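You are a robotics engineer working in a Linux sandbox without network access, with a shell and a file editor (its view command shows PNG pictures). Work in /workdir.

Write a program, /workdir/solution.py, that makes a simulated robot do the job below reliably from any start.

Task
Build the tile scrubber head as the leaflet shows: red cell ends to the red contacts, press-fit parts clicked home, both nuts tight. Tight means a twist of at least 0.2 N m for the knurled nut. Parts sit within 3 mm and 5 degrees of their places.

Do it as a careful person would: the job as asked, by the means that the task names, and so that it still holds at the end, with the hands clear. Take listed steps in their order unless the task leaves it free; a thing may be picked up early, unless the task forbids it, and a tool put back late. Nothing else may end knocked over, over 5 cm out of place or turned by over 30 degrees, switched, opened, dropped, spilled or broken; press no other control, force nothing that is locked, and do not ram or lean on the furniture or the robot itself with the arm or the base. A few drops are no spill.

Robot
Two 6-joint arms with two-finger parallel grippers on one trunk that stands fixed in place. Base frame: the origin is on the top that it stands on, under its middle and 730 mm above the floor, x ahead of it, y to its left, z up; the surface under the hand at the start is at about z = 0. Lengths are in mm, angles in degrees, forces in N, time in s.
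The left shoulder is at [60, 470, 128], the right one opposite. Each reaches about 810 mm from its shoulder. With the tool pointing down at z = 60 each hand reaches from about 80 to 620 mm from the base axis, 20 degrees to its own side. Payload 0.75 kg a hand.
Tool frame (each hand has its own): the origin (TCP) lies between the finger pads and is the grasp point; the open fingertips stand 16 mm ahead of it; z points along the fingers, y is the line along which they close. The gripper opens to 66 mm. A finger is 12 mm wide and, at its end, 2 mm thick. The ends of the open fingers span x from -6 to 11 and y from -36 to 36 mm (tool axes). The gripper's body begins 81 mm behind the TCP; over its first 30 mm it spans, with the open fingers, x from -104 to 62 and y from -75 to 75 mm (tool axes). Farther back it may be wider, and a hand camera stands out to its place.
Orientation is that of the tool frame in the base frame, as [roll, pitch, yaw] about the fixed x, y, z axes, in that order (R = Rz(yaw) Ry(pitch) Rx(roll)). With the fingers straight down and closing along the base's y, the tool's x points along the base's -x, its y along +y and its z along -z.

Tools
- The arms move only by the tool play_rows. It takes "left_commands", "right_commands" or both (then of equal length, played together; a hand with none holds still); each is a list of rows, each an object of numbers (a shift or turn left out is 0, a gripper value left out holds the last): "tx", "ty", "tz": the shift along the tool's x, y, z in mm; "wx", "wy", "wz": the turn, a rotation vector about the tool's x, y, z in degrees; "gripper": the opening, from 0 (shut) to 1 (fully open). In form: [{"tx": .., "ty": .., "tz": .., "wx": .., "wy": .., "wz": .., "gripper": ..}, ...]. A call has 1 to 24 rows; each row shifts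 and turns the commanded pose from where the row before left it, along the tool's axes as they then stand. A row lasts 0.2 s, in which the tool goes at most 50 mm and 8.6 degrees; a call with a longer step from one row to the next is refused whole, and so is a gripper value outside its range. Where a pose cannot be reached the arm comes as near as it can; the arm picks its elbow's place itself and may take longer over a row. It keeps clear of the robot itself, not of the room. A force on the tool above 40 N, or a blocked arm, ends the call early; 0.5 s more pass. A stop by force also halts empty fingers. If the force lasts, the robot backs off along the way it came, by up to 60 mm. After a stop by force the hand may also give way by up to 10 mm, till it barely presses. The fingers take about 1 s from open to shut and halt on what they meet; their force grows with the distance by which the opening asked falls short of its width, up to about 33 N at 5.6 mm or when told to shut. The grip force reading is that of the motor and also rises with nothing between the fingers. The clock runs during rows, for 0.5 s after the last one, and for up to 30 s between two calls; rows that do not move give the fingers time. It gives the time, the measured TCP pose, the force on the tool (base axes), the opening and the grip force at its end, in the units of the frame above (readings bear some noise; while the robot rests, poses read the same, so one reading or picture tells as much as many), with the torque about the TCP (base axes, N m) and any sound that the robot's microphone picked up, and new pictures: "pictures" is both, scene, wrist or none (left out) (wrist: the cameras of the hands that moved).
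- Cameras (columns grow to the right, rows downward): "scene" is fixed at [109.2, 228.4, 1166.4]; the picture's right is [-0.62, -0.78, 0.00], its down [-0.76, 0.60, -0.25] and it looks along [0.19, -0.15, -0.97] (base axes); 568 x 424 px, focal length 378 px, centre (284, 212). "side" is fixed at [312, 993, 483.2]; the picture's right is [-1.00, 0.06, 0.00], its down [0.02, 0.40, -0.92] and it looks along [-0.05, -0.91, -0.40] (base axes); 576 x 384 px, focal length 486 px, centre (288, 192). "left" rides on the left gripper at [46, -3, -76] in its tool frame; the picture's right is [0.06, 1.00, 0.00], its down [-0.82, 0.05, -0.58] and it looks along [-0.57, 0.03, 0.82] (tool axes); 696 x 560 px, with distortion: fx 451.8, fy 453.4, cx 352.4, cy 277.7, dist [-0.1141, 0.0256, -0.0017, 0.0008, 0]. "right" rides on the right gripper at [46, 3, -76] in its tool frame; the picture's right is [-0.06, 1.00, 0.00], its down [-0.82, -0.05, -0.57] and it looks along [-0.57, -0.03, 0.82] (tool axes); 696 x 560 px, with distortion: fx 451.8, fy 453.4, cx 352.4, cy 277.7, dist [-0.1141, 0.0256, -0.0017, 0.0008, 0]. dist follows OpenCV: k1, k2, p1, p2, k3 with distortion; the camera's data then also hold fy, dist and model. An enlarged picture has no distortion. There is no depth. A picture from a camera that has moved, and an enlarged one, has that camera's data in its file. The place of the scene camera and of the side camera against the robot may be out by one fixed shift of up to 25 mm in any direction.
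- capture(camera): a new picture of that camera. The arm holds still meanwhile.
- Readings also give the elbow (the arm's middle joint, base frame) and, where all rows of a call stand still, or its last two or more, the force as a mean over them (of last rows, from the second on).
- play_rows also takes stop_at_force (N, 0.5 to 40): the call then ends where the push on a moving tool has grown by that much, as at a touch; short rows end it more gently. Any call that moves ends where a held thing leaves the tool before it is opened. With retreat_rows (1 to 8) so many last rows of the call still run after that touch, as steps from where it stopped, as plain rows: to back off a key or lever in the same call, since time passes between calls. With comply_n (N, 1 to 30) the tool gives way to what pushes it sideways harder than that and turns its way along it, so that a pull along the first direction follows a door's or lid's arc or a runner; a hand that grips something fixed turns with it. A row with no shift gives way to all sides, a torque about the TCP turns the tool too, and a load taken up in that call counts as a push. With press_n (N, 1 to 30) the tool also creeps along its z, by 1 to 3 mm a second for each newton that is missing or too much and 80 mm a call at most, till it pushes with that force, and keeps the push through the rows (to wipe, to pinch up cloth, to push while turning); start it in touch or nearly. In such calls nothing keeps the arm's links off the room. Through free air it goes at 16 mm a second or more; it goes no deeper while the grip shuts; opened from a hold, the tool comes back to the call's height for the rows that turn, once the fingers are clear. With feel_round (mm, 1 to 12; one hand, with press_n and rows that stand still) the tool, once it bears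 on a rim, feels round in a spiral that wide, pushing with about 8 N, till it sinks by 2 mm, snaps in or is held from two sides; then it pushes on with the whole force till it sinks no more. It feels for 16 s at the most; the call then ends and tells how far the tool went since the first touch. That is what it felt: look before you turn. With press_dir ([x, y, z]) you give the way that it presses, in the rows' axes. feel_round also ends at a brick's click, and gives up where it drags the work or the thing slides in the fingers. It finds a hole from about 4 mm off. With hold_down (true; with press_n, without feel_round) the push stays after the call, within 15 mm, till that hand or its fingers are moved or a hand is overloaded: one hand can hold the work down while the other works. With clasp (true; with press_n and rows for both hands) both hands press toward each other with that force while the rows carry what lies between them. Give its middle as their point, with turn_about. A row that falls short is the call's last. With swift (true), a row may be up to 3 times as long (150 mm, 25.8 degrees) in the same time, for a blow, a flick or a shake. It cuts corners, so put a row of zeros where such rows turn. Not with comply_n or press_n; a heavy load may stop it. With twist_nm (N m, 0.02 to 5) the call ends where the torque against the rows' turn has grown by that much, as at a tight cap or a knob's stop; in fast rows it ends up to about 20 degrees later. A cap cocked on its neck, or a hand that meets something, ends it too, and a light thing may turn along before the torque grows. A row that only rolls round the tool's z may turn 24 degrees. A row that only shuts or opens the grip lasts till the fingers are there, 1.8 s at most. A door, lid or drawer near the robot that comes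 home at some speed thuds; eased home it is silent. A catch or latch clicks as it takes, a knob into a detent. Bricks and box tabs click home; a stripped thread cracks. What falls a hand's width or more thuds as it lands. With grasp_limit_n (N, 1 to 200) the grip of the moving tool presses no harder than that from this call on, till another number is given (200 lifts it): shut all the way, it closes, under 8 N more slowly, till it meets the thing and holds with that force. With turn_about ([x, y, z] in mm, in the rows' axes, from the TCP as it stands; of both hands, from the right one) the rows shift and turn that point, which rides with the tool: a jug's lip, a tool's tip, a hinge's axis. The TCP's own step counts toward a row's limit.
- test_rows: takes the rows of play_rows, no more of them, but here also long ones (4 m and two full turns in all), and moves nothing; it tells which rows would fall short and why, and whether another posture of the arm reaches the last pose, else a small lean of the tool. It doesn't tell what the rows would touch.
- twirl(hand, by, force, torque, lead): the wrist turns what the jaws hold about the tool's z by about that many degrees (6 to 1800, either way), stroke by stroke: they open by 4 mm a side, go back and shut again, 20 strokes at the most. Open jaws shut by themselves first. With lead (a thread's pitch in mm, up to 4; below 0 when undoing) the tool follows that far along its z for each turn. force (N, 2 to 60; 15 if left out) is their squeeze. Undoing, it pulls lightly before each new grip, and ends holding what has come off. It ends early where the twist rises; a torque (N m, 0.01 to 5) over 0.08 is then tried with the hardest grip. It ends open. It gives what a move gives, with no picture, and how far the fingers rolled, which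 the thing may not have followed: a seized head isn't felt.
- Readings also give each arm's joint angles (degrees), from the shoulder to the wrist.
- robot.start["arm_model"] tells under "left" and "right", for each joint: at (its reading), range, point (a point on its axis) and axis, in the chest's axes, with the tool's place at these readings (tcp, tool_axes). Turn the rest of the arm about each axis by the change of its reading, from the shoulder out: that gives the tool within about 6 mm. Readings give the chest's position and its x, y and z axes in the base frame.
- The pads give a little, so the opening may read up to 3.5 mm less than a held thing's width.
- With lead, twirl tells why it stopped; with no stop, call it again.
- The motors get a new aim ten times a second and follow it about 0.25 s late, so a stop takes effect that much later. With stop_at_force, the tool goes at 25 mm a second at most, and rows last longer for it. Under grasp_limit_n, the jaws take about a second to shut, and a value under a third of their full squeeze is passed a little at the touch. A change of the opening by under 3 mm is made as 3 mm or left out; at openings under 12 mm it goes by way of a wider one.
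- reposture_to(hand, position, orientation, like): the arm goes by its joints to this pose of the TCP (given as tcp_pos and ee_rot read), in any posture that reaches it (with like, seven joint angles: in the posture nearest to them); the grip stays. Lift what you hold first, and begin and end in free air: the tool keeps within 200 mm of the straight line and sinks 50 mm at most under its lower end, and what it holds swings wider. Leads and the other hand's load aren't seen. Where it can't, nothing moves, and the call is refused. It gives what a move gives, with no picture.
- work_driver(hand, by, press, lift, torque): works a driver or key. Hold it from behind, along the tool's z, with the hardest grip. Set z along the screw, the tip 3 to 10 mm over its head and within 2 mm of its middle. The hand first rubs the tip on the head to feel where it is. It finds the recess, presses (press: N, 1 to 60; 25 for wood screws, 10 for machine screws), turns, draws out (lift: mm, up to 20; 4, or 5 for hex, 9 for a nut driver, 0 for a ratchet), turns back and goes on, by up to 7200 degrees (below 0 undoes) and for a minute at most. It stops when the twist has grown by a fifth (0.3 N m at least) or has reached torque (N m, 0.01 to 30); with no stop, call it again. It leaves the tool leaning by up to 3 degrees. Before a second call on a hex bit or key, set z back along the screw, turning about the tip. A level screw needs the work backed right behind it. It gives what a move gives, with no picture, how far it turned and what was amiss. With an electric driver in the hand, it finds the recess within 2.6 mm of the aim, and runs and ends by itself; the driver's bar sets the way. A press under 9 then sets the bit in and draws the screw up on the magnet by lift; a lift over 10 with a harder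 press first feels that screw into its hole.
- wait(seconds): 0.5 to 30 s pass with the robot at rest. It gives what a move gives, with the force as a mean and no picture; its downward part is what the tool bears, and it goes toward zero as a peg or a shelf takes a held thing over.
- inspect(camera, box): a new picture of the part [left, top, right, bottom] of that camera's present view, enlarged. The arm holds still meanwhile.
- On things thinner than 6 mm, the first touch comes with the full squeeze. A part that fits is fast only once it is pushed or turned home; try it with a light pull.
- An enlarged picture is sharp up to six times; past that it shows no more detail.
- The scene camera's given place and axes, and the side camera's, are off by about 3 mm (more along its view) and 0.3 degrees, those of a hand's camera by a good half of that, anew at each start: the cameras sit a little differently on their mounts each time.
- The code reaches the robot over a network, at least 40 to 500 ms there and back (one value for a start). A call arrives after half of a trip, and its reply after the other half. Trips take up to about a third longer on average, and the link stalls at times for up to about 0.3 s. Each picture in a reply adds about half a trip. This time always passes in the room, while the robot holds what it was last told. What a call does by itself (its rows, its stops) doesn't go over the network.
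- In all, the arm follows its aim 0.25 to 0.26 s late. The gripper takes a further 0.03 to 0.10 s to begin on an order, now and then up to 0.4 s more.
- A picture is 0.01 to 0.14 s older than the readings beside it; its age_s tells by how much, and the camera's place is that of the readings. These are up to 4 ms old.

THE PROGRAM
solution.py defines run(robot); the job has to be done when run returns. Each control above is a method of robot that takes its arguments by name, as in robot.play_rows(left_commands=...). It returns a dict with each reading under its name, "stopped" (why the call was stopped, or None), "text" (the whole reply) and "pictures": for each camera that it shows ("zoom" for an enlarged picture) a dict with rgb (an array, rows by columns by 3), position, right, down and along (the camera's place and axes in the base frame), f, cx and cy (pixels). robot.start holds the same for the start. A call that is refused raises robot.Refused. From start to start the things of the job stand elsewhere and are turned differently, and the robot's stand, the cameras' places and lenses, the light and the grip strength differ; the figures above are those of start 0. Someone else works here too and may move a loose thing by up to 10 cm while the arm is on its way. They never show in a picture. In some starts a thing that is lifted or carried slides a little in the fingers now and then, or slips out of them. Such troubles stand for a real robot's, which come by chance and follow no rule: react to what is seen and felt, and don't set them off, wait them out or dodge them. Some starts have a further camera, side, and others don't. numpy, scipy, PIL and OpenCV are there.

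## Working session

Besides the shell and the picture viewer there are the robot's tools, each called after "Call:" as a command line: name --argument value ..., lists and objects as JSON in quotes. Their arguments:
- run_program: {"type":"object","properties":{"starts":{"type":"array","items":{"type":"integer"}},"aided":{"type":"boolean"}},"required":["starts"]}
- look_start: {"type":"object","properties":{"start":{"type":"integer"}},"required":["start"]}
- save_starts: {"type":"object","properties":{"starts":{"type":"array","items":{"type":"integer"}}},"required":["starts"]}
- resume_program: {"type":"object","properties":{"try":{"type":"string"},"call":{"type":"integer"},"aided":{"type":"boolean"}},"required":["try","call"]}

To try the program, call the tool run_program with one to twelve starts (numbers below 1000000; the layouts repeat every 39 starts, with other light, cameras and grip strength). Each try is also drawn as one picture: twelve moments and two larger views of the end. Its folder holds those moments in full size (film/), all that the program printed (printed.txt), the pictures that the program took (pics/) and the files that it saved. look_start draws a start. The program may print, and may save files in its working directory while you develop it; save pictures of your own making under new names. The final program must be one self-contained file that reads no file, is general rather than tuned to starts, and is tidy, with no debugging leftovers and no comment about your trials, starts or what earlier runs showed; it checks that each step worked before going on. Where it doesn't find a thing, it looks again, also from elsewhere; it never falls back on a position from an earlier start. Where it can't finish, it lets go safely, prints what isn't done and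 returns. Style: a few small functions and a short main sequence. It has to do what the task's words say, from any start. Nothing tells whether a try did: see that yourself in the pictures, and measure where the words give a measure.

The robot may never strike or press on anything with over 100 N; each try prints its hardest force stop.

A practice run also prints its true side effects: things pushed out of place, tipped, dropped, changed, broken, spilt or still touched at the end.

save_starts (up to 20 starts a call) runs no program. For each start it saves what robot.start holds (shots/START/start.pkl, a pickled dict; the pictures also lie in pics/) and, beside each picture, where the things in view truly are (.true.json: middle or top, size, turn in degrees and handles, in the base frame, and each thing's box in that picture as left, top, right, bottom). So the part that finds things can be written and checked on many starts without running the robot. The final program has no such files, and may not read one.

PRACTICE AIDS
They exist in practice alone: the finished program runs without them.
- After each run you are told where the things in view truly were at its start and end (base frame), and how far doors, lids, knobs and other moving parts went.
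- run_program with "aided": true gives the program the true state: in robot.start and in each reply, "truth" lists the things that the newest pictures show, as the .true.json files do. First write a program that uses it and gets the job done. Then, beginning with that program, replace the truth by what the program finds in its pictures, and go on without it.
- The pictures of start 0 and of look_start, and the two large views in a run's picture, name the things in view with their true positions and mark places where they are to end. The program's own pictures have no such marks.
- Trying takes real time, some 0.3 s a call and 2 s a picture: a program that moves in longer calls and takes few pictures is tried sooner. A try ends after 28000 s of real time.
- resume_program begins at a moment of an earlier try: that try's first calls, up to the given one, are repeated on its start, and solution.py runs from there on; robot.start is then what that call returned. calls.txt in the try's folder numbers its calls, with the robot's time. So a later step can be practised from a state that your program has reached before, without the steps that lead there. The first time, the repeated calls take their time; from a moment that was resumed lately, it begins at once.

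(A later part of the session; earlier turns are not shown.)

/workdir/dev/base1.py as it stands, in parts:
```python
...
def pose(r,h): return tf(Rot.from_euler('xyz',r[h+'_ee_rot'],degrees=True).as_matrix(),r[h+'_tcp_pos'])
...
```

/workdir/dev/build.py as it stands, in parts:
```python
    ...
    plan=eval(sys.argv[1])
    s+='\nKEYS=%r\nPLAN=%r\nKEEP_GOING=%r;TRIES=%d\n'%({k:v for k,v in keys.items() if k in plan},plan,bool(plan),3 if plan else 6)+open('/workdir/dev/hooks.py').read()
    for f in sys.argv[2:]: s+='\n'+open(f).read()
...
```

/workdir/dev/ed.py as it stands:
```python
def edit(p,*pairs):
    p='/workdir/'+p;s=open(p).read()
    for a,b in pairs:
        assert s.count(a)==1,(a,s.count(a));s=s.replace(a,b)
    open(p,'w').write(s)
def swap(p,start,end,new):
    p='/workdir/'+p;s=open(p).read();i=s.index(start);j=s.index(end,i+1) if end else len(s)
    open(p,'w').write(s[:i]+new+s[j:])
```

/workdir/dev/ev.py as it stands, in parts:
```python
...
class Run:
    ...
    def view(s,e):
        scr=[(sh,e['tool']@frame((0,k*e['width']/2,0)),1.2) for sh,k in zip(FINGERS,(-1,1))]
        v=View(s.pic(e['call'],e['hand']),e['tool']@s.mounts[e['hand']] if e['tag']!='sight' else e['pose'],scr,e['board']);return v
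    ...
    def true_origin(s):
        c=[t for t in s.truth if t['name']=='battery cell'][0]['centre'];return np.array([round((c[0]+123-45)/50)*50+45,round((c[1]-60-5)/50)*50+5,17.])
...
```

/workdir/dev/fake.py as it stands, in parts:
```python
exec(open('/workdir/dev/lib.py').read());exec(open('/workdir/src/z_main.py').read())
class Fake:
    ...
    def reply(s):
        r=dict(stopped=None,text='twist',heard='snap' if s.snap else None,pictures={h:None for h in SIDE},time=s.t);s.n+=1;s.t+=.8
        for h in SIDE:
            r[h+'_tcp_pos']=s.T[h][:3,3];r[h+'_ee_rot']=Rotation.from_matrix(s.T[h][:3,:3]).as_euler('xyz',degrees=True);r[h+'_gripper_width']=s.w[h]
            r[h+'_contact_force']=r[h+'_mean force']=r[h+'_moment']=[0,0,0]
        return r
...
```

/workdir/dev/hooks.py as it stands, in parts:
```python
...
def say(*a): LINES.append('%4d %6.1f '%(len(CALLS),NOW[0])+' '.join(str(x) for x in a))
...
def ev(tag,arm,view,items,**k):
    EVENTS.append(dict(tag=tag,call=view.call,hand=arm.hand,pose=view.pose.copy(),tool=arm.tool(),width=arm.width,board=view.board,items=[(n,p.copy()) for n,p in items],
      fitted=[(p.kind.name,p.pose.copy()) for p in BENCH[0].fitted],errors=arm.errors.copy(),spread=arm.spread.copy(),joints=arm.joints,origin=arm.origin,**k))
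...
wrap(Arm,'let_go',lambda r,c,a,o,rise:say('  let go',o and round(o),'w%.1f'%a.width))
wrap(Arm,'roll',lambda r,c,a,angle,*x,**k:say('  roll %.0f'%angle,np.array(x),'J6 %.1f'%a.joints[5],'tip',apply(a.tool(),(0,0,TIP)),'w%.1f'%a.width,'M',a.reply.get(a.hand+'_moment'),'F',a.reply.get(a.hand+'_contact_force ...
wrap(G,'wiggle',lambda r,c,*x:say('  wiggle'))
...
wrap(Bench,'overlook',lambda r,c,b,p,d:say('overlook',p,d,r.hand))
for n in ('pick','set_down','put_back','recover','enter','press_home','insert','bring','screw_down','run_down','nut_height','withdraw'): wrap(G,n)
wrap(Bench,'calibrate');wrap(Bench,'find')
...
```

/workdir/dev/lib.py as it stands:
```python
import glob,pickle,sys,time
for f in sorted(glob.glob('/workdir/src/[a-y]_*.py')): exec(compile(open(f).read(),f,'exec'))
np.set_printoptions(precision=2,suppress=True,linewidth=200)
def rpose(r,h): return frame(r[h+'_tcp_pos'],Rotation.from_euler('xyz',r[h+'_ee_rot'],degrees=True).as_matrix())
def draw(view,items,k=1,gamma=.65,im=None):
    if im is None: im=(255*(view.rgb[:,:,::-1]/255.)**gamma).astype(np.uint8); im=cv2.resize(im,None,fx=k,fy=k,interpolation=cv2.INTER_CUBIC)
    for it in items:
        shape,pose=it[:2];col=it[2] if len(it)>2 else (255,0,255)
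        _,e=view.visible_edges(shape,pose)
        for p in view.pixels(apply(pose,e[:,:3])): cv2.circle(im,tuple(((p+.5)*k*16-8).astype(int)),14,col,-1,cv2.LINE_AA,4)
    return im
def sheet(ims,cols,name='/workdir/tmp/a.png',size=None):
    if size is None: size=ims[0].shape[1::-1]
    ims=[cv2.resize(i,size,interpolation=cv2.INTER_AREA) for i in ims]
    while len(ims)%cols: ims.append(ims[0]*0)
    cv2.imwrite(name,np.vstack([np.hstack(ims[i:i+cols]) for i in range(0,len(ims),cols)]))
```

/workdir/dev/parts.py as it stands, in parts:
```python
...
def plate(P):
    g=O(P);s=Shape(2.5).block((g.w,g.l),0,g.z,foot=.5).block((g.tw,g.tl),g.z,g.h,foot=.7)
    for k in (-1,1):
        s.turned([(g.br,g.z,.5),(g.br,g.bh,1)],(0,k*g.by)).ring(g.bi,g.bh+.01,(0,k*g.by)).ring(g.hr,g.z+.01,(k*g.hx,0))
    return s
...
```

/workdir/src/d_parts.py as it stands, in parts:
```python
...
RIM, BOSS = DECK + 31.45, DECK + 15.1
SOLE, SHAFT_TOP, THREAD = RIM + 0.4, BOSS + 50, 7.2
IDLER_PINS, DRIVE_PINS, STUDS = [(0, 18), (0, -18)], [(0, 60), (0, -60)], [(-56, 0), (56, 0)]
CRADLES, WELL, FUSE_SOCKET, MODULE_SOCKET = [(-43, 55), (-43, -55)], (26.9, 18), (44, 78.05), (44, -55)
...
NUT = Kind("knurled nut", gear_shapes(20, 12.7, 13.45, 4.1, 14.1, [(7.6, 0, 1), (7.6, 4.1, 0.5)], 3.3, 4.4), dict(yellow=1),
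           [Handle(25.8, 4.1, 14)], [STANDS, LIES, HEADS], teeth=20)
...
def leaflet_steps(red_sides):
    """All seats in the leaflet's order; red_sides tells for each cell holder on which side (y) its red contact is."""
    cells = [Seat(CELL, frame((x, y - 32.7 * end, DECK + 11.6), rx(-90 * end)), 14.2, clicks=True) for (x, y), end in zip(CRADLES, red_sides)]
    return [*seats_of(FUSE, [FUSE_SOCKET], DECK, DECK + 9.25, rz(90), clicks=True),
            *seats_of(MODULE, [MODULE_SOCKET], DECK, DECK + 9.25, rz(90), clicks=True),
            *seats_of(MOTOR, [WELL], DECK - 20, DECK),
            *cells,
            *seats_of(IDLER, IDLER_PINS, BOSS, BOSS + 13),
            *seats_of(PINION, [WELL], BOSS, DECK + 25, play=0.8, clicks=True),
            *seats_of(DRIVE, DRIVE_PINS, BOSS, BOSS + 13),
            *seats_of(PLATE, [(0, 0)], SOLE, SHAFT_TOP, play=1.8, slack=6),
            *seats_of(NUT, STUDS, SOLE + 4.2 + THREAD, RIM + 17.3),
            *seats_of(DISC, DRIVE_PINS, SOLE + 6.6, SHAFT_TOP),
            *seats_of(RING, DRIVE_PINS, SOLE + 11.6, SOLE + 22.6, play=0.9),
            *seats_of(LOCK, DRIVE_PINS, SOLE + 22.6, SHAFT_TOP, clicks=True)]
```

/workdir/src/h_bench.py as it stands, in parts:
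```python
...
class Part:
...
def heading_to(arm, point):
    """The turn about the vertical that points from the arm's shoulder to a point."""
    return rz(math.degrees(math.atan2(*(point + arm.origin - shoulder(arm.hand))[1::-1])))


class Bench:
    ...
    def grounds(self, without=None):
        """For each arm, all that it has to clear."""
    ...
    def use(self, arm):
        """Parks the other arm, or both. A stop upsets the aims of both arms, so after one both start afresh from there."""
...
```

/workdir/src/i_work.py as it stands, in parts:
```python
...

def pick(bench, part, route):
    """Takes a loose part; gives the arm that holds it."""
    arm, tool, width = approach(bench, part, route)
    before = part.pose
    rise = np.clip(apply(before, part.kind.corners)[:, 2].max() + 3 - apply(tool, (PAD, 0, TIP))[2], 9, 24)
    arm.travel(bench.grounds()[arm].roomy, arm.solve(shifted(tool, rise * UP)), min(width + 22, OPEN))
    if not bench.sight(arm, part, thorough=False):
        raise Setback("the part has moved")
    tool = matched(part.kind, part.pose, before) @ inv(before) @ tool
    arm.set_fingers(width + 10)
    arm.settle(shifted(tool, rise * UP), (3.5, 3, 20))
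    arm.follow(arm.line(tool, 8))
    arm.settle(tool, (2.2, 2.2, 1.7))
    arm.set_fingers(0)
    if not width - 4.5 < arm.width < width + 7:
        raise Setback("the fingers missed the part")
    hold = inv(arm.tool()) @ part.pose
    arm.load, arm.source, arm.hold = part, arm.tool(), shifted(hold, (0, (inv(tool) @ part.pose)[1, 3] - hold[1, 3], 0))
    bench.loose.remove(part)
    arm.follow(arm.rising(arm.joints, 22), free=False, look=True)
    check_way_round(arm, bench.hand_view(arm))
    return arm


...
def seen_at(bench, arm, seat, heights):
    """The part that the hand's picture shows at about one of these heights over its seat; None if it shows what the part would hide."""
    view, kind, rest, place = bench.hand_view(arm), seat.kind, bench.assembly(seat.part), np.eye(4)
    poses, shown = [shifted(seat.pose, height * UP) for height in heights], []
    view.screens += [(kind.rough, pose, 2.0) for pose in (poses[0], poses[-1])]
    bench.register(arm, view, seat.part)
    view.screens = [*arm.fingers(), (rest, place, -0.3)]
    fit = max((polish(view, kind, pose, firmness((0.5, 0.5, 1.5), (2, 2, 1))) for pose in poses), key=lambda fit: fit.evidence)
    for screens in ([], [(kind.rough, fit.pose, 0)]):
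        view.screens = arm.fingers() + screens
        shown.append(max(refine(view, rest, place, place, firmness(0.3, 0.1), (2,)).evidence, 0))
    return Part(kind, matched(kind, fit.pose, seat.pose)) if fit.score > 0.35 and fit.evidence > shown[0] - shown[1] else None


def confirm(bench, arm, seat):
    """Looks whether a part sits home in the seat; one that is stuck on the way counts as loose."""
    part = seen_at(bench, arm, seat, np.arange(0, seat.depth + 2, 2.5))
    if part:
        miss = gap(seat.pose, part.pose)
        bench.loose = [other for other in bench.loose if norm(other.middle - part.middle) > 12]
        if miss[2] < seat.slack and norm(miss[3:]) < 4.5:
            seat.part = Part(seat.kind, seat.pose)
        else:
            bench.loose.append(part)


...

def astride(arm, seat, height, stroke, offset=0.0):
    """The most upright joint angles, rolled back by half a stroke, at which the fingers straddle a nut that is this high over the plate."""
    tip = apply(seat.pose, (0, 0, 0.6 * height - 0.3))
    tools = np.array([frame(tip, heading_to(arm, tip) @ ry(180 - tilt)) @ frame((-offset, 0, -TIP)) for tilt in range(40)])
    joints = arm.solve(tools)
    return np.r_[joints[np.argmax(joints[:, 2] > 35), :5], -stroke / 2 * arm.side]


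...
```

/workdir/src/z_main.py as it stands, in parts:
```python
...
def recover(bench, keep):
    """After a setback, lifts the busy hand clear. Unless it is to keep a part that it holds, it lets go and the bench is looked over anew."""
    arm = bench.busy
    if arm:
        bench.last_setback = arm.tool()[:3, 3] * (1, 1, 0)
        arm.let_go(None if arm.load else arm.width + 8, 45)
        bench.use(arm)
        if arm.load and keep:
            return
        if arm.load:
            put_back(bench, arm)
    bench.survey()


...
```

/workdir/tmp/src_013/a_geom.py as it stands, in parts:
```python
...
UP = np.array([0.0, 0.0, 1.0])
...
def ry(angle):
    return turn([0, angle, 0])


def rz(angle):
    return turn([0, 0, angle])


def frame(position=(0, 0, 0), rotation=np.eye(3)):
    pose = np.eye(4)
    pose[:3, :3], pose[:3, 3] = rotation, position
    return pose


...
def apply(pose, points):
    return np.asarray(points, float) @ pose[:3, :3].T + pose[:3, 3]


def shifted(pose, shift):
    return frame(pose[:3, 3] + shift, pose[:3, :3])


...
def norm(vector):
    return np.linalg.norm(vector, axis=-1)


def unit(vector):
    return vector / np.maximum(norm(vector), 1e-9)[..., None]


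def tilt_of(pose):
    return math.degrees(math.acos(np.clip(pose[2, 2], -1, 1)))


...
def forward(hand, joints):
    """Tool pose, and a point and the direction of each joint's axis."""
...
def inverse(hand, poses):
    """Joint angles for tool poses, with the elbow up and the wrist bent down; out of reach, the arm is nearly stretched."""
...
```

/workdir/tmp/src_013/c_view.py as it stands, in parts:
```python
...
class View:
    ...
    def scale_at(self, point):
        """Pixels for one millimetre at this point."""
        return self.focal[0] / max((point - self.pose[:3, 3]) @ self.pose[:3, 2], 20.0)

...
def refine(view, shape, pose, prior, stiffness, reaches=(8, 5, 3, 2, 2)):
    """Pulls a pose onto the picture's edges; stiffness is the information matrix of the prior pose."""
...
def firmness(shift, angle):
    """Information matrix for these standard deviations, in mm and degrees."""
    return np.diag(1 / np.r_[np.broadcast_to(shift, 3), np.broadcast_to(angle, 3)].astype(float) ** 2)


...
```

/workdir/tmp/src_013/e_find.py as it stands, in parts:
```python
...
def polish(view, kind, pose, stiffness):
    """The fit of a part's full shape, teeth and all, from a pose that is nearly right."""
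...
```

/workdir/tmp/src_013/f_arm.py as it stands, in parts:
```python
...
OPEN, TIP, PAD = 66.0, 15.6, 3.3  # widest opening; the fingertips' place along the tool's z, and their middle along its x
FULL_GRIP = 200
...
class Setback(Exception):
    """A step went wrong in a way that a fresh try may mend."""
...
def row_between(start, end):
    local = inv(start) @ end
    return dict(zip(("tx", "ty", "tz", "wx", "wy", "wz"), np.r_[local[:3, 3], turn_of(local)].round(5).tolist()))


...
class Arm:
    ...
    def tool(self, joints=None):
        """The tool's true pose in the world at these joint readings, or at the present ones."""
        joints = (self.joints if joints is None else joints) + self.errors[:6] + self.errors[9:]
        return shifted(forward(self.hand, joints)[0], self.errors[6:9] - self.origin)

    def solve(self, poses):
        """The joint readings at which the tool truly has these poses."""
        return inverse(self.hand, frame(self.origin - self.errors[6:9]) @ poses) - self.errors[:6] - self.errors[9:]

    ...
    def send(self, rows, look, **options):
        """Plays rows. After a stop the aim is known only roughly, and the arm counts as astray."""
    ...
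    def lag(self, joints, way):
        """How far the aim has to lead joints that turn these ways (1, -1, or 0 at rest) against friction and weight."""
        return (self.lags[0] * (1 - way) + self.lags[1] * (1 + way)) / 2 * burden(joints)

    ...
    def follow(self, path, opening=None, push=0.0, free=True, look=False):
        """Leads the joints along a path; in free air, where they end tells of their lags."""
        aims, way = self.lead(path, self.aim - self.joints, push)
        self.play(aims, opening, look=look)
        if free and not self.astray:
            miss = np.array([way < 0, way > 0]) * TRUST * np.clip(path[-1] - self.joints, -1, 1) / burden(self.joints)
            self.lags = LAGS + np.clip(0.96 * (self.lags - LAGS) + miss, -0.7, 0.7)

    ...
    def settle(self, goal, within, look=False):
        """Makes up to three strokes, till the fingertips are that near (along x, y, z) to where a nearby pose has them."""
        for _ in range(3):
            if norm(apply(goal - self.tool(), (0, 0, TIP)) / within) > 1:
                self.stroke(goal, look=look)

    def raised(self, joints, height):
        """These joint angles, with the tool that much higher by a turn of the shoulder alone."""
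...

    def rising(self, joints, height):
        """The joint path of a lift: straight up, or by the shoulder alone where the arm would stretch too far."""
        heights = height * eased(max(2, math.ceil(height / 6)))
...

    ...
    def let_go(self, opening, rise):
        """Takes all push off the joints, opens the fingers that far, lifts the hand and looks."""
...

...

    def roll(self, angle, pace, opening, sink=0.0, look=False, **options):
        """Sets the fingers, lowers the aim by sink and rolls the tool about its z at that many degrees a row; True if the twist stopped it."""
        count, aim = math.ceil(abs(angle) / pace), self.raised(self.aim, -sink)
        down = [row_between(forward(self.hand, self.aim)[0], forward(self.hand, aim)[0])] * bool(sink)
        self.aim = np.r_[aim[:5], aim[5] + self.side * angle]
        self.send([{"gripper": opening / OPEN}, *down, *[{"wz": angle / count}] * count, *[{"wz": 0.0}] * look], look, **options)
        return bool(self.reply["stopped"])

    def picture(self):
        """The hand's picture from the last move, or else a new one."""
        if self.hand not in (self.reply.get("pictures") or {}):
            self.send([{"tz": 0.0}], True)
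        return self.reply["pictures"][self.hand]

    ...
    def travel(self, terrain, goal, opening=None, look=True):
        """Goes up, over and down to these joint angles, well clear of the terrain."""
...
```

```bash
cd /workdir; cat > /tmp/e1.py <<'E'
exec(open('/workdir/dev/ed.py').read())
swap('src/f_arm.py','    def roll(self, angle','    def picture(self):','''    def roll(self, joints, opening, angle, pace, pivot=0.0, look=False, **options):
        """Aims at these joint angles, bar the last, sets the fingers and rolls about the z through (pivot, 0) at pace degrees a row."""
        count = int(abs(angle) / pace - 1e-6) + 1
        start = forward(self.hand, np.r_[(joints + self.lag(joints, 0))[:5], self.aim[5]])[0]
        step = frame((pivot, 0, 0), rz(angle / count)) @ frame((-pivot, 0, 0))
        rows = [row_between(forward(self.hand, self.aim)[0], start), {"gripper": opening / OPEN}, *[row_between(np.eye(4), step)] * count]
        self.aim = inverse(self.hand, start @ np.linalg.matrix_power(step, count))
        self.send(rows + [{"wz": 0.0}] * look, look, **options)

''')
edit('src/d_parts.py',("SOLE, SHAFT_TOP, THREAD = RIM + 0.4, BOSS + 50, 7.2","SOLE, SHAFT_TOP, THREAD = RIM + 0.4, BOSS + 50, 6.0"),
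 ("SOLE + 4.2 + THREAD, RIM + 17.3)","SOLE + 4 + THREAD, RIM + 17.3)"),
 ("SOLE + 22.6, play=0.9),","SOLE + 22.6, play=0.9, slack=5.5),"))
edit('src/i_work.py',('''    fit = max((polish(view, kind, pose, firmness((0.5, 0.5, 1.5), (2, 2, 1))) for pose in poses), key=lambda fit: fit.evidence)
''','''    across, stiffness = unit(np.cross(UP, seat.pose[:3, 3] - view.pose[:3, 3])), firmness((0.6, 0.6, 1.5), (2, 2, 1))
    reaches = np.maximum(view.scale_at(seat.pose[:3, 3]) * np.array([1.5, 1]), 2.5)
    starts = [shifted(pose, aside * across) for pose in poses for aside in (-1.4, 0, 1.4)]
    fits = sorted((refine(view, kind.rough, start, start, stiffness, reaches) for start in starts), key=lambda fit: -fit.evidence)
    fit = max((polish(view, kind, fit.pose, stiffness) for fit in fits[:3]), key=lambda fit: fit.evidence)
'''),
("seen_at(bench, arm, seat, np.arange(0, seat.depth + 2, 2.5))","seen_at(bench, arm, seat, np.arange(-THREAD * (seat.kind is NUT), seat.depth + 2, 2))"),
("            seat.part = Part(seat.kind, seat.pose)\n","            seat.part = part if seat.kind is NUT else Part(seat.kind, seat.pose)\n"),
('''    arm.follow(arm.rising(arm.joints, 22), free=False, look=True)
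''','''    lift(arm)
'''),
('''def pick(bench, part, route):''','''def lift(arm):
    """Lifts the part in the hand, and leaves it be if it does not come."""
    low = arm.tool()
    try:
        arm.let_go(None, 24)
    finally:
        if arm.load and (arm.tool() - low)[2, 3] < 7:
            arm.let_go(arm.width + 7, 25)
            raise Setback("the part is stuck")


def pick(bench, part, route):'''))
s=open('src/i_work.py').read();i=s.index('def astride(')
s=s[:i]+'''# A way of turning: its degrees in all and in each row, where along the pads the nut is held, the squeeze, and the twist that ends it.
Turning = collections.namedtuple("Turning", "stroke pace pivot squeeze twist")
QUICK, SLOW, PROOF = Turning(300, 24, 0, 12, 0.15), Turning(126, 6, PAD, FULL_GRIP, 0.25), Turning(42, 2, PAD, FULL_GRIP, 0.3)


def nut_height(seat):
    """How high the nut was over the plate when last seen."""
    return (seat.part.pose - seat.pose)[2, 3] + THREAD


def sight_nut(bench, arm, seat):
    """Measures the nut anew. It can go missing only till it has caught the thread."""
    part = seen_at(bench, arm, seat, np.arange(-1, nut_height(seat) + 2.5, 1.5) - THREAD)
    if part:
        seat.part.pose = frame(part.pose[:3, 3])
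    elif nut_height(seat) > THREAD - 2.5:
        seat.part = None
        raise Setback("the nut is not on its stud")


def astride(arm, seat, turning):
    """The most upright pose, short of a stretched arm, from which the fingers round the nut begin this way of turning."""
    tip, tilts = apply(seat.part.pose, (6.3 - 0.4 * nut_height(seat)) * UP), range(40)
    leaning = lambda tilt: frame(tip, heading_to(arm, tip) @ ry(180 - tilt)) @ frame(-TIP * UP)
    tilt = np.interp(35, arm.solve(np.array([*map(leaning, tilts)]))[:, 2], tilts)
    return leaning(tilt) @ frame(rotation=rz(-turning.stroke / 2)) @ frame((-turning.pivot, 0, 0))


def tighten(bench, arm, seat, turning):
    """Turns the nut, quickly at first and slowly near the plate, till the twist ends a stroke and also the next, with a fresh grip."""
    trim = np.zeros(3)
    for _ in range(24):
        start = astride(arm, seat, turning)
        arm.settle(start, (1.8, 1.8, 3))
        arm.roll(arm.solve(shifted(start, trim)), 0, *turning[:3], grasp_limit_n=turning.squeeze, twist_nm=turning.twist)
        if arm.width < 22:
            raise Setback("the fingers slipped off the nut")
        if arm.reply["stopped"] and turning is PROOF:
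            return
        turning = PROOF if arm.reply["stopped"] else QUICK if nut_height(seat) > 2 else SLOW
        joints = arm.solve(shifted(astride(arm, seat, turning), trim))
        arm.roll(joints, 35, arm.side * (joints - arm.aim)[5], 24, look=True)
        sight_nut(bench, arm, seat)
        trim = np.clip(trim + 0.4 * np.clip((astride(arm, seat, turning) - arm.tool())[:3, 3], -4, 4), -6, 6)
    raise Setback("the nut does not get tight")


def screw_down(bench, seat):
    """Screws the nut tight and looks whether it is down on the plate."""
    turning = QUICK if nut_height(seat) > 1.2 else SLOW
    arm = max(bench.arms, key=lambda arm: tilt_of(astride(arm, seat, turning)) + 2 * (arm is bench.busy))
    bench.use(arm)
    arm.travel(bench.grounds()[arm].roomy, arm.raised(arm.solve(astride(arm, seat, turning)), 15), 35)
    sight_nut(bench, arm, seat)
    tighten(bench, arm, seat, turning)
    arm.let_go(35, 25)
    sight_nut(bench, arm, seat)
    if nut_height(seat) > 1.5:
        raise Setback("the nut is stuck above the plate")
    seat.part.pose = shifted(seat.pose, -THREAD * UP)
'''
open('src/i_work.py','w').write(s)
edit('src/z_main.py',('''        arm.let_go(None if arm.load else arm.width + 8, 45)
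''','''        lift(arm) if arm.load else arm.let_go(arm.width + 8, 45)
'''))
edit('dev/hooks.py',("lambda r,c,a,angle,*x,**k:say('  roll %.0f'%angle,np.array(x),","lambda r,c,a,j,o,angle,*x,**k:say('  roll %.0f'%angle,np.array(x),'aim',apply(a.tool(j),(0,0,TIP)),"),("'run_down','nut_height',","'tighten','sight_nut','lift',"))
E
python3 /tmp/e1.py
awk '$1>=36 && $1<=122' runs/014_start7/trace.txt | grep -v register | sed -E 's/ +/ /g' | cut -c1-150 | head -120
```

```text
 36 110.9 dip 14.9 push 2 went [-0.2 0.8 -8.2]
 36 110.9 hold s0.86 e30 slid [ 0. 0. -0. -0. -0. 0.] at [44.3 78.5 35.3] ax [-0.1 -0.2] F [-11.2 14.2 4.5] w19.0
 36 110.9 off [ 0.2 0.4 -1.1]
 37 114.1 hold s0.87 e30 slid [-0. 0. 0. -0. -0. -0.] at [44.3 78.1 33.9] ax [-0.2 0.1] F [-1. -0.8 13.8] w19.0
 37 114.1 off [0.3 0.1 6.7]
 38 117.4 hold s0.87 e30 slid [-0. 0. 0.1 -0. -0. 0. ] at [44.3 77.9 32.9] ax [-0.3 0. ] F [ 5.9 -9.9 17.6] w19.0
 38 117.4 off [ 0.3 -0.1 5.7]
 39 120.0 dip 1.0 push 9 went [-0.1 -0.1 -0.1]
 39 120.0 hold s0.88 e31 slid [ 0. 0. -0. 0. 0. -0.] at [44.3 77.9 32.9] ax [-0.4 -0.1] F [-8.7 11.9 6.9] w19.0
 39 120.0 off [ 0.2 -0.2 5.7]
 40 122.6 dip 1.0 push 15 went [-0.2 -0.1 -0.1]
 40 122.6 hold s0.87 e30 slid [ 0. 0. -0. -0. 0. -0.] at [44.3 77.9 32.8] ax [-0.4 -0.1] F [ 6.9 -11.1 16.5] w19.0
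 40 122.6 off [ 0.2 -0.2 5.6]
 41 125.0 dip 1.0 push 21 went [-0.5 0.3 -1.3]
 41 125.0 hold s0.87 e30 slid [-0. 0. 0.1 -0. 0. 0.1] at [44.3 78.4 31.4] ax [-0.5 -0.1] F [ 15.1 -19.9 23.3] w19.0
 41 125.0 off [0.2 0.3 4.2]
 42 127.4 dip 1.0 push 27 went [-0.3 0. -0.1]
 42 127.4 hold s0.87 e30 slid [ 0. 0. -0. -0. -0. -0.] at [44.3 78.4 31.4] ax [-0.5 -0.1] F [ 13.2 -19.3 26.8] w19.0
 42 127.4 off [0.2 0.3 4.2]
 43 129.6 STOPPED stopped in row 2 (left hand): the force on the tool passed its limit at 40 N (the readings
 43 129.6 SETBACK in dip stopped in row 2 (left hand): the force on the tool passed its limit at 40 N (the readings
 44 133.9 let go None w18.7
 47 142.0 PART 0 fuse cpu 46
 47 142.0 place SEAT tooltilt 22 q [ 55. 39. 65. -17. 65. -116.]
 48 146.9 hold s0.60 e19 slid [-11.6 1.9 -8.8 1.4 -25.3 -6.7] at [34.4 76.2 61. ] ax [22.9 4.1] F [-9.3 11.5 3.6] w19.0
 48 146.9 SETBACK in measure the part has swung in the fingers
 49 151.6 let go None w19.0
 50 155.0 hold s0.71 e24 slid [ 9.7 -0.3 17.4 1.4 19. 0.4] at [128.7 69.3 0.5] ax [6.8 1.3] F [-22.2 24. -3.1] w19.0
 52 161.4 let go 33 w33.0
 63 167.5 survey origin [390.9 -45.6 17. ] missing [] inside ['motor'] scene moved [ 0. 0. -0. 0. 0. 0.]
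 63 167.5 PART 0 fuse cpu 72
 64 210.1 sight fuse True T m1.52 s0.81 tilt 0 [106.7 93.5 13. ] moved [-1. 0.2 0. ] turned 0 arm [-0.8 0.2 -1.8 0.1 0.3 0. ]
 64 210.1 grip left w20 tooltilt 15 q [ 47. 52. 43. -10. 76. -124.]
 65 213.8 sight fuse True m1.58 s0.79 tilt 0 [106.1 92.6 12.9] moved [-0.6 -0.8 -0.1] turned 0 arm [-0.4 -0.2 0.9 -0.1 0.1 0. ]
 66 215.9 fingers 30 -> 29.9 tip [107.1 96.5 23.6]
 67 218.4 stroke from [ 0.4 3.7 -5.3] to [-1.7 2.1 -7.5] [0.7 0.5 0. ]
 69 222.0 fingers 0 -> 18.7 tip [105.9 93.5 12.4]
 70 224.9 hold s0.75 e31 slid [ 0.7 0.6 0.6 -0.4 0.1 -0.8] at [105.6 93.6 16.5] ax [0.1 0.2] F [ 8.7 -7.6 -4.7] w18.7
 70 224.9 flipped e21 
 70 224.9 place SEAT tooltilt 15 q [ 53. 42. 57. -10. 74. -123.]
 71 228.8 hold s0.70 e28 slid [ 0.2 -0. -0.3 -0.1 0.2 -0. ] at [46.5 77.4 54.3] ax [-1.2 1.6] F [ 2.5 -1.3 10. ] w18.7
 71 228.8 off [ 2.3 -0.3 17.8]
 72 231.8 stroke from [ 2.2 -0.1 12.8] to [ 3.2 0. 11.6] [-1.2 -1.1 0.2]
 72 231.8 hold s0.77 e32 slid [-0. 0. 0. 0. 0. -0.] at [47.6 77.5 53.1] ax [-1.5 1.6] F [-2. 6.4 10.9] w18.7
 72 231.8 off [ 3.3 -0.1 16.6]
 73 234.9 stroke from [ 3.2 0. 11.6] to [ 5.1 -0.1 9.4] [-1.1 -1.3 0.3]
 73 234.9 hold s0.77 e32 slid [ 0. -0. -0. -0. 0. -0.] at [49.5 77.4 51. ] ax [-1.6 1.5] F [-5.9 12.9 6. ] w18.7
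 73 234.9 off [ 5.1 -0.3 14.5]
 74 237.9 stroke from [ 5.1 -0.1 9.4] to [4.9 0. 9.4] [-1. -1.2 0.6]
 74 237.9 hold s0.76 e32 slid [ 0. 0. -0. -0. -0. 0.] at [49.2 77.5 51. ] ax [-1.5 1.3] F [-6.2 14.7 7.4] w18.7
 74 237.9 off [ 4.9 -0.2 14.5]
 75 240.9 stroke from [4.9 0. 9.5] to [4.8 0.1 9.5] [-0.9 -1.1 0.5]
 75 240.9 hold s0.77 e32 slid [ 0. -0. -0. -0. 0. -0.] at [49.2 77.6 51. ] ax [-1.4 1.3] F [-6.1 14.5 7.3] w18.7
 75 240.9 off [ 4.9 -0.2 14.5]
 76 244.2 stroke from [4.8 0.1 9.5] to [4.9 0.1 9.4] [-0.8 -1. 0.3]
 76 244.2 hold s0.76 e32 slid [-0. -0. 0. -0. 0. 0.1] at [49.3 77.6 50.9] ax [-1.3 1.2] F [-7.3 14. 7.9] w18.7
 76 244.2 off [ 5. -0.2 14.5]
 77 247.5 stroke from [4.9 0.1 9.4] to [4.7 0.1 9.4] [-0.6 -0.8 0.4]
 77 247.5 hold s0.77 e32 slid [ 0. 0. -0. 0.1 0. -0. ] at [49.1 77.6 50.9] ax [-1.1 0.9] F [ 5.7 -2.8 15.7] w18.7
 77 247.5 off [ 4.9 -0.2 14.5]
 78 250.8 stroke from [4.7 0.1 9.4] to [4.7 0.2 9.5] [-0.3 -0.8 0.4]
 78 250.8 hold s0.77 e32 slid [-0. -0. 0. -0. -0. -0.] at [49.1 77.7 51. ] ax [-1.1 0.8] F [-1.4 9.1 7.9] w18.7
 78 250.8 off [ 4.9 -0.1 14.6]
 79 254.0 stroke from [4.7 0.2 9.5] to [4.5 0.3 9.5] [-0.3 -0.6 0.5]
 79 254.0 SETBACK in line_up the part does not come to rest over its seat
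 80 258.4 let go None w18.7
 80 258.4 PART 0 fuse cpu 77
 80 258.4 place SEAT tooltilt 15 q [ 53. 42. 56. -10. 74. -123.]
 81 261.4 hold s0.78 e32 slid [-0. -0. 0. -0.1 0. 0.2] at [43.4 72.4 61. ] ax [-1.4 1.8] F [ 14.5 -17.6 10.4] w18.7
 81 261.4 off [-1. -5.2 24.6]
 82 264.8 stroke from [-1. -5.1 19.5] to [ 1.6 -5.6 18.6] [-1.9 -1. 0.2]
 82 264.8 hold s0.78 e33 slid [-0. 0. -0. 0. -0.1 0.1] at [46. 72. 60.1] ax [-1.3 2.2] F [-7.4 9.4 12.8] w18.7
 82 264.8 off [ 1.7 -5.6 23.6]
 83 268.1 stroke from [ 1.6 -5.6 18.6] to [ 2.4 -5.5 18.2] [-1.3 -0.9 -0.5]
 83 268.1 hold s0.79 e33 slid [-0. 0. 0. 0. -0. 0.] at [46.7 72. 59.7] ax [-1.2 1.7] F [-3.5 0.9 15.8] w18.7
 83 268.1 off [ 2.5 -5.7 23.2]
 84 271.5 stroke from [ 2.4 -5.5 18.1] to [ 2.1 -5. 18.1] [-0.8 -0.6 -0.1]
 84 271.5 hold s0.79 e33 slid [ 0. -0. -0.1 -0. -0.1 -0.1] at [46.4 72.6 59.8] ax [-0.9 1.2] F [-10.8 11.2 10.8] w18.7
 84 271.5 off [ 2.2 -5.2 23.3]
 85 275.2 stroke from [ 2.1 -5. 18.3] to [ 6.9 -1.9 8. ] [-1.3 -1.3 0.3]
 85 275.2 hold s0.80 e34 slid [-0.3 0. 0.7 0. -0. 0.1] at [51.2 75.5 48.7] ax [-1.6 1.6] F [ 3.6 -5.3 15.9] w19.0
 85 275.2 off [ 6.8 -2.1 12.3]
 86 278.7 stroke from [ 6.8 -2. 7.2] to [ 3.8 -1.1 8.3] [-0.8 -0.8 0.3]
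 86 278.7 hold s0.78 e33 slid [ 0.2 -0.1 -0.5 -0.2 0.1 -0.1] at [48.2 76.5 50.3] ax [-1.1 1.4] F [ 12.3 -11.9 18.7] w18.7
 86 278.7 off [ 3.9 -1.3 13.9]
 87 282.2 stroke from [ 3.8 -1. 8.8] to [ 3.5 -0.7 8.9] [-0.7 -0.6 0.3]
 87 282.2 hold s0.79 e33 slid [ 0.1 -0. -0.2 -0. -0.1 0. ] at [47.9 76.9 50.6] ax [-0.9 1.1] F [-3.9 9.9 8.5] w18.7
 87 282.2 off [ 3.7 -1. 14.2]
 88 285.4 stroke from [ 3.5 -0.7 9.1] to [ 3.5 -0.5 9.3] [-0.3 -0.6 0.2]
 88 285.4 hold s0.77 e32 slid [ 0. 0. -0.1 0.1 0. 0. ] at [47.9 77. 50.8] ax [-0.9 0.6] F [-6.8 14.9 8.5] w18.7
 88 285.4 off [ 3.7 -0.9 14.4]
 89 288.6 stroke from [ 3.5 -0.5 9.3] to [ 3.3 -0.5 9.3] [-0.3 -0.4 0.6]
 89 288.6 SETBACK in line_up the part does not come to rest over its seat
 90 293.1 let go None w18.7
 91 296.2 hold s0.70 e27 slid [-0.3 0. 0.6 0. -0.1 0.1] at [106. 95.8 1.7] ax [0.5 0.2] F [-19.8 20.7 -0.9] w18.7
 93 302.1 let go 33 w32.8
 104 307.7 survey origin [390.9 -45.6 17. ] missing [] inside ['motor'] scene moved [ 0. 0. -0. 0. 0. 0.]
 104 307.7 PART 0 fuse cpu 106
 105 349.8 sight fuse True T m1.59 s0.83 tilt 0 [102.6 93.6 13. ] moved [-1.4 0.1 0. ] turned 0 arm [-0.9 0.2 -1.8 0.1 0.3 0. ]
 105 349.8 grip left w20 tooltilt 15 q [ 47. 51. 45. -10. 75. -123.]
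 106 354.1 sight fuse False m-0.35 s0.16 tilt 0 [102.6 93.6 13. ] moved [0. 0. 0.] turned 0 arm [0. 0. 0. 0. 0. 0.]
 106 354.1 SETBACK in pick the part has moved
 107 358.7 let go 50 w49.9
 118 364.5 survey origin [390.9 -45.6 17. ] missing [] inside ['motor'] scene moved [ 0. 0. -0. 0. 0. 0.]
 118 364.5 PART 0 fuse cpu 131
 120 410.2 overlook [105.3 22.9 9.9] 190 right
 120 410.2 sight fuse True T m1.24 s0.50 tilt 90 [107.8 25.1 9.9] moved [2.5 2.2 0. ] turned -0 arm [ 0.2 -0.2 0.1 -0.1 -0.1 -0. ]
 121 419.5 sight fuse True T m1.40 s0.51 tilt 90 [106.2 23.6 10. ] moved [-1.6 -1.5 0.1] turned 0 arm [-0.2 -0.9 -2.4 -0.3 0.1 -0. ]
 121 419.5 SETBACK in approach no hand can take the part where it lies
 121 419.5 GAVE UP
```

```bash
cd /workdir; cat tmp/snaps.py | head -30; python3 tmp/snaps.py 014 | cut -c1-260 | head -90
```

```text
import sys,glob,re
for f in sorted(glob.glob('/workdir/runs/%s_start*/trace.txt'%sys.argv[1])):
    L=open(f).read().split('\n');part=None;seq=[]
    for i,l in enumerate(L):
        if ' PART ' in l:
            part=' '.join(l.split()[3:5]);seq=[]
        m=re.search(r'dip \S+ push (\d+) went \[.*?(\S+)\]',l)
        if m and int(m[1])>2:
            F=next((re.search(r'F \[(.*?)\]',x)[1] for x in L[i:i+4] if ' hold ' in x),'')
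            seq.append('%s:%s(%s)'%(m[1],m[2],','.join('%.0f'%float(v) for v in F.split())))
        if 'STOPPED' in l and 'force' in l: seq.append('STOP')
        if 'HEARD' in l: seq.append(l.split('HEARD ')[1])
        if 'let go' in l and seq and part: print(f.split('/')[-2][4:],part,' '.join(seq));seq=[]
start10 0 fuse 9:-0.4(0,-0,10) 15:-0.5(7,14,17) snap 21:-4.1(9,15,20)
start10 1 control 9:-0.4(5,6,18) 15:-0.9(4,8,21) snap 21:-3.6(8,9,23)
start10 2 motor 20:-0.3() 27:-0.2() STOP
start10 3 cell 9:-1.3(-4,8,6) 15:-1.4(1,-3,14) 21:-0.1(11,-17,23) 27:-0.2(4,-8,25) 40:-2.6(12,-18,33)
start10 3 cell snap 9:-0.6(4,-7,13)
start10 4 cell snap
start10 5 idler 12:-0.2() 20:-0.1() STOP
start10 7 pinion 9:-0.5(3,-4,13) 15:-0.5(4,-5,16) 21:-0.5(5,-8,20) snap, snap 27:-3.2(8,-12,24)
start10 8 drive 12:-0.2() 20:-0.1() 27:-0.3(-5,9,20)
start10 11 knurled STOP
start10 11 knurled STOP
start11 0 fuse 9:-0.2(6,-4,10) 15:-1.1(-2,1,13) 21:-3.4(-2,3,12) snap 27:-1.5(8,-8,24)
start11 1 control 9:-0.2(9,14,16) 15:-0.1(10,13,22) STOP
start11 1 control 9:-0.9(9,12,16) 18:-0.1(6,7,18) STOP snap
start11 2 motor thud
start11 2 motor 20:-0.2() 32:-0.3(13,20,26)
start11 3 cell snap
start11 4 cell snap
start11 5 idler STOP
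start11 7 pinion 9:-0.5(13,-15,20) snap 15:-1.2(6,-7,20)
start11 8 drive 12:-0.1() 27:0.(-2,1,28)
start11 11 knurled snap
start11 17 brush 9:-1.5(-6,7,8) 15:-0.2(8,-10,21) 21:-0.1(2,-2,22) snap 27:-0.9(11,-13,32)
start11 18 brush 9:-0.1(-0,0,9) 15:0.2(2,-6,18) 21:-0.2(5,-8,20) snap 27:-0.9(11,-22,26)
start12 0 fuse 9:-0.2(-1,-5,9) 15:-1.3(5,7,15) snap 21:-4.5(1,-1,13)
start12 1 control 9:-0.4(-3,-3,10) 15:-2.4(6,7,15) snap 21:-2.2(10,12,23)
start12 2 motor 12:-0.1() 20:-0.3() 27:-0.2() STOP
start12 3 cell snap
start12 4 cell 9:-0.1(5,5,15) 15:-0.2(2,3,16) snap 21:-5.3(-1,-2,12)
start12 5 idler 12:-0.2() 20:-0.()
start12 7 pinion 9:-1.2(16,-19,17) 15:-0.7(14,-18,22) STOP
start12 7 pinion 9:-0.4(-13,-15,7) snap 18:-2.1(-10,-12,12)
start12 8 drive 12:-0.() 20:-0.1() 27:-0.1(4,-5,24)
start12 11 knurled snap
start12 17 brush 9:-0.8(13,-18,19) snap 15:-1.1(12,-16,24)
start12 18 brush 9:-0.3(8,-14,18) snap 15:-0.8(2,-3,17)
start14 0 fuse 9:-0.2(0,2,11) 21:-1.9(8,-11,18) snap 27:-2.3(8,-15,25)
start14 1 control 15:-0.9(5,9,19) snap 21:-3.8(-1,-2,14)
start14 2 motor 12:-0.4() snap 20:-1.1(10,-12,16)
start14 3 cell snap 9:-1.4(2,-1,11)
start14 4 cell snap 9:-4.4(-2,-2,8)
start14 5 idler 12:-0.1() STOP
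start14 7 pinion 9:-4.3(4,-5,10) snap 15:-1.3(-6,8,9)
start14 8 drive 12:0.1() 27:-0.2(3,-5,31)
start14 12 knurled STOP
start16 0 fuse 9:-0.8(0,1,11) snap 15:-3.5(8,-10,14)
start16 1 control 9:-0.3(-5,5,9) 15:-0.7(2,-4,15) 21:-2.1(14,-16,19) snap 27:-2.1(-1,-2,18)
start16 2 motor 12:-0.() 20:-0.1() 32:-0.1(9,-12,31)
start16 3 cell snap
start16 4 cell snap 9:-2.8(4,7,12)
start16 5 idler 12:0.2() 20:0.1()
start16 7 pinion 9:-0.4(2,-4,11) 15:-0.1(-1,1,14) snap 21:-1.5(13,-15,25)
start16 8 drive 12:0.1()
start16 11 knurled snap
start16 12 knurled STOP
start17 0 fuse 9:-0.1(-5,10,11) 15:-0.2(-1,4,14) 21:-0.5(4,-4,18) 27:-0.8(8,-9,25) snap
start17 1 control 9:0.2(4,6,14) 15:0.1(-5,-7,12) STOP
start17 1 control 9:0.1(-8,-11,8) 21:-0.2(15,17,26) STOP
start17 1 control 9:-0.3(-6,-8,8)
start17 1 control 9:-0.1(6,8,15) 18:-2.9(6,7,16) STOP snap
start17 2 motor 27:-0.7()
start17 3 cell snap 9:-0.9(4,-6,14)
start17 4 cell snap 9:-3.1(-8,-10,6)
start17 5 idler STOP
start17 7 pinion snap 9:-2.1(12,-16,15)
start17 8 drive 12:-2.1()
start17 10 sole STOP
start17 10 sole STOP
start17 11 knurled snap
start18 0 fuse 15:-0.1(0,-1,16) 21:-0.1(-2,4,19) snap 27:-4.2(8,-11,23)
start18 1 control 9:0.1(3,2,13) 21:0.1(4,6,21) 27:-0.1(11,12,26) STOP snap
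start18 2 motor 12:-0.1() 27:-0.2()
start18 3 cell snap
start18 4 cell snap 9:-2.3(-5,-6,8)
start18 5 idler 12:-0.2() 20:-0.2()
start18 7 pinion 9:-0.5(-2,4,13) snap 15:-1.1(7,-8,20)
start18 8 drive 20:-0.1() STOP
start19 0 fuse 9:-3.6(-7,8,9) snap 15:-1.1(-3,3,17)
start19 1 control 9:-0.4(1,1,11) 21:-2.5(1,1,13) snap 27:-0.9(12,16,27)
start19 2 motor 12:-0.() 20:-0.1() 27:-0.2()
start19 3 cell snap 9:-1.1(-6,11,6)
start19 4 cell snap
start19 5 idler 12:-1.7() 20:-0.1()
start19 7 pinion 9:-0.8(3,-5,12) snap 15:-1.3(-11,16,11)
start19 8 drive 20:0.1() 27:-0.2(-3,4,24)
start19 11 knurled snap
start19 17 brush 9:-0.4(-12,14,7) 15:-0.4(12,-15,24) snap 21:-0.9(14,-16,31)
start19 18 brush 9:-0.2(8,-16,18) 15:-0.5(9,-16,22) snap 21:-0.8(12,-22,28)
start7 0 fuse 9:-0.1(-9,12,7) 15:-0.1(7,-11,16) 21:-1.3(15,-20,23) 27:-0.1(13,-19,27) STOP
start8 0 fuse 9:-1.3(2,-4,10) 15:-1.2(7,-5,17) 21:-1.1(8,-7,22) snap 27:-3.2(-0,-5,19)
```

```bash
cd /workdir; cat > tmp/mz.py <<'E'
import sys
__name__='x'
exec(open('/workdir/dev/ev.py').read())
for name in sys.argv[1:]:
    R=Run(name);out=[];last=None
    for i,c in enumerate(R.calls):
        T={t['name']:np.array(t['centre'])-R.true_origin() for t in c[2].get('truth',[]) if t['name'] in('motor','pinion')}
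        cur=tuple(int(T[n][2]+17) if n in T and norm(T[n][:2]-WELL)<5 and T[n][2]<55 else None for n in('motor','pinion'))
        if c[2].get('heard') and last and last[0]: out.append('[%d %s]'%(i+1,c[2]['heard']))
        if cur!=last and cur[0] and cur[0]<50: out.append('%d:%s/%s'%(i+1,cur[0],cur[1] or ''))
        if cur[0]: last=cur
    print(name,' '.join(out)[:420])
E
python3 tmp/mz.py 014:8 014:10 014:11 014:12 014:14 014:16 014:17 014:18 014:19; grep -h -A3 "TRIAL" runs/014_start14/trace.txt | head -12 | cut -c1-150; cat dev/x_press.py
```

```text
014:8 95:49/ 96:48/ 100:47/ [117 snap] [131 snap] 177:47/69 178:47/68 [179 snap] 179:46/67 180:46/68 196:46/67 197:46/68 236:46/67 238:46/68 276:46/67
014:10 120:47/ 123:46/ 124:47/ [180 snap] [195 snap] 255:47/69 256:47/68 258:46/68 [259 snap, snap] 259:46/66
014:11 168:47/ 169:46/ 170:47/ 171:46/ 172:47/ [184 snap] [199 snap] 241:47/69 242:47/68 [243 snap] 243:47/67 244:47/68 256:47/67 259:47/68 299:47/67 332:47/68 333:47/67 [340 snap] 340:46/66 405:47/67 406:46/66 407:46/67 408:46/66 412:47/67 413:46/66 414:47/68 415:46/66 416:47/67 417:46/66 418:46/67 419:46/66 420:46/67 421:46/66 424:46/67 425:46/66 [541 snap] [556 snap]
014:12 120:47/ [140 snap] [157 snap] 202:47/71 203:47/ 204:48/ 211:47/ 249:47/69 250:47/68 [251 snap] 251:47/67 252:47/68 275:47/67 277:47/68 319:47/67 339:47/68 340:47/67 341:47/68 342:47/67 [356 snap] 356:46/66 [521 snap] [533 snap]
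014:14 161:47/ [163 snap] 163:46/ [178 snap] [191 snap] 239:46/67 [240 snap] 240:46/66 402:46/67 403:46/66 521:47/68
014:16 79:47/ [96 snap] [109 snap] 149:47/69 150:47/68 [152 snap] 152:47/67 153:47/68 168:47/67 170:47/68 210:47/67 244:47/68 245:47/67 252:47/68 253:47/67 [254 snap] 254:46/66 273:46/67 274:46/66 302:46/67 303:46/66 335:47/68 336:46/66 376:49/70 378:46/66 379:46/67 381:49/69
014:17 189:48/ 191:47/ [205 snap] [217 snap] 278:47/69 [279 snap] 279:47/67 280:47/68 289:47/67 292:47/68 366:47/67 367:47/68 368:47/67 423:47/68 424:47/67 [433 snap] 433:46/66 500:46/67 501:46/66 531:49/70 532:47/68 533:48/68 534:48/69
014:18 100:47/ 103:46/ 105:47/ [118 snap] [131 snap] 172:47/69 173:47/68 [174 snap] 174:46/67 175:47/68 188:47/67 190:47/68 236:47/67 298:49/70 300:48/68 301:48/69 303:49/69 306:49/70 308:47/68
014:19 107:49/ 111:48/ 114:47/ [127 snap] [138 snap] 178:47/69 179:47/68 [180 snap] 180:46/67 181:47/68 195:47/67 198:47/68 237:47/67 [296 snap] 296:46/66 355:46/67 356:46/66 [456 snap] [470 snap]
 162  458.8   TRIAL motor 12 [2.5, -1.8, 12.7]
 163  460.2 HEARD snap
 163  460.2   dip 0.5 push 20 went [ 0.1  0.1 -1.1]
 163  460.2   TRIAL motor 20 [10.1, -12.1, 16.2]
 163  460.2   register True s0.51 e142 [ 0.  -0.4  0.1 -0.  -0.1 -0.1]
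 163  460.2   hold s0.53 e46 slid [-0.4 -0.   0.1  0.1 -0.6 -0. ] at [27.6 17.9  5.7] ax [-0.7  0.2] F [ 10.1 -12.1  16.2] w26.7
 163  460.2   off [ 0.4 -0.  -1.5]
--
 205  571.3   TRIAL idler gear 12 [12.1, -15.6, 19.9]
 206  572.6   dip 0.5 push 20 went [-0.1  0.1 -0. ]
 206  572.6   TRIAL idler gear 20 [-2.9, 6.3, 15.7]
 207  574.0 STOPPED stopped in row 3 (left hand): the force on the tool passed its limit at 40 N (the readings
def _trial(r,c,bench,arm,seat,placing,height):
    if bench.seats.index(seat) in (2,5,8) and not arm.clicked:
        try:
            for push in (12,20,27,32)[:4 if seat.kind is MOTOR else 3]:
                if not arm.clicked: arm.dip(0.5,push);say('  TRIAL',seat.kind.name,push,arm.reply[arm.hand+'_contact_force'])
        except Setback: say('  TRIAL stopped')
        measure(bench,arm,placing)
wrap(G,'press_home',_trial)
```

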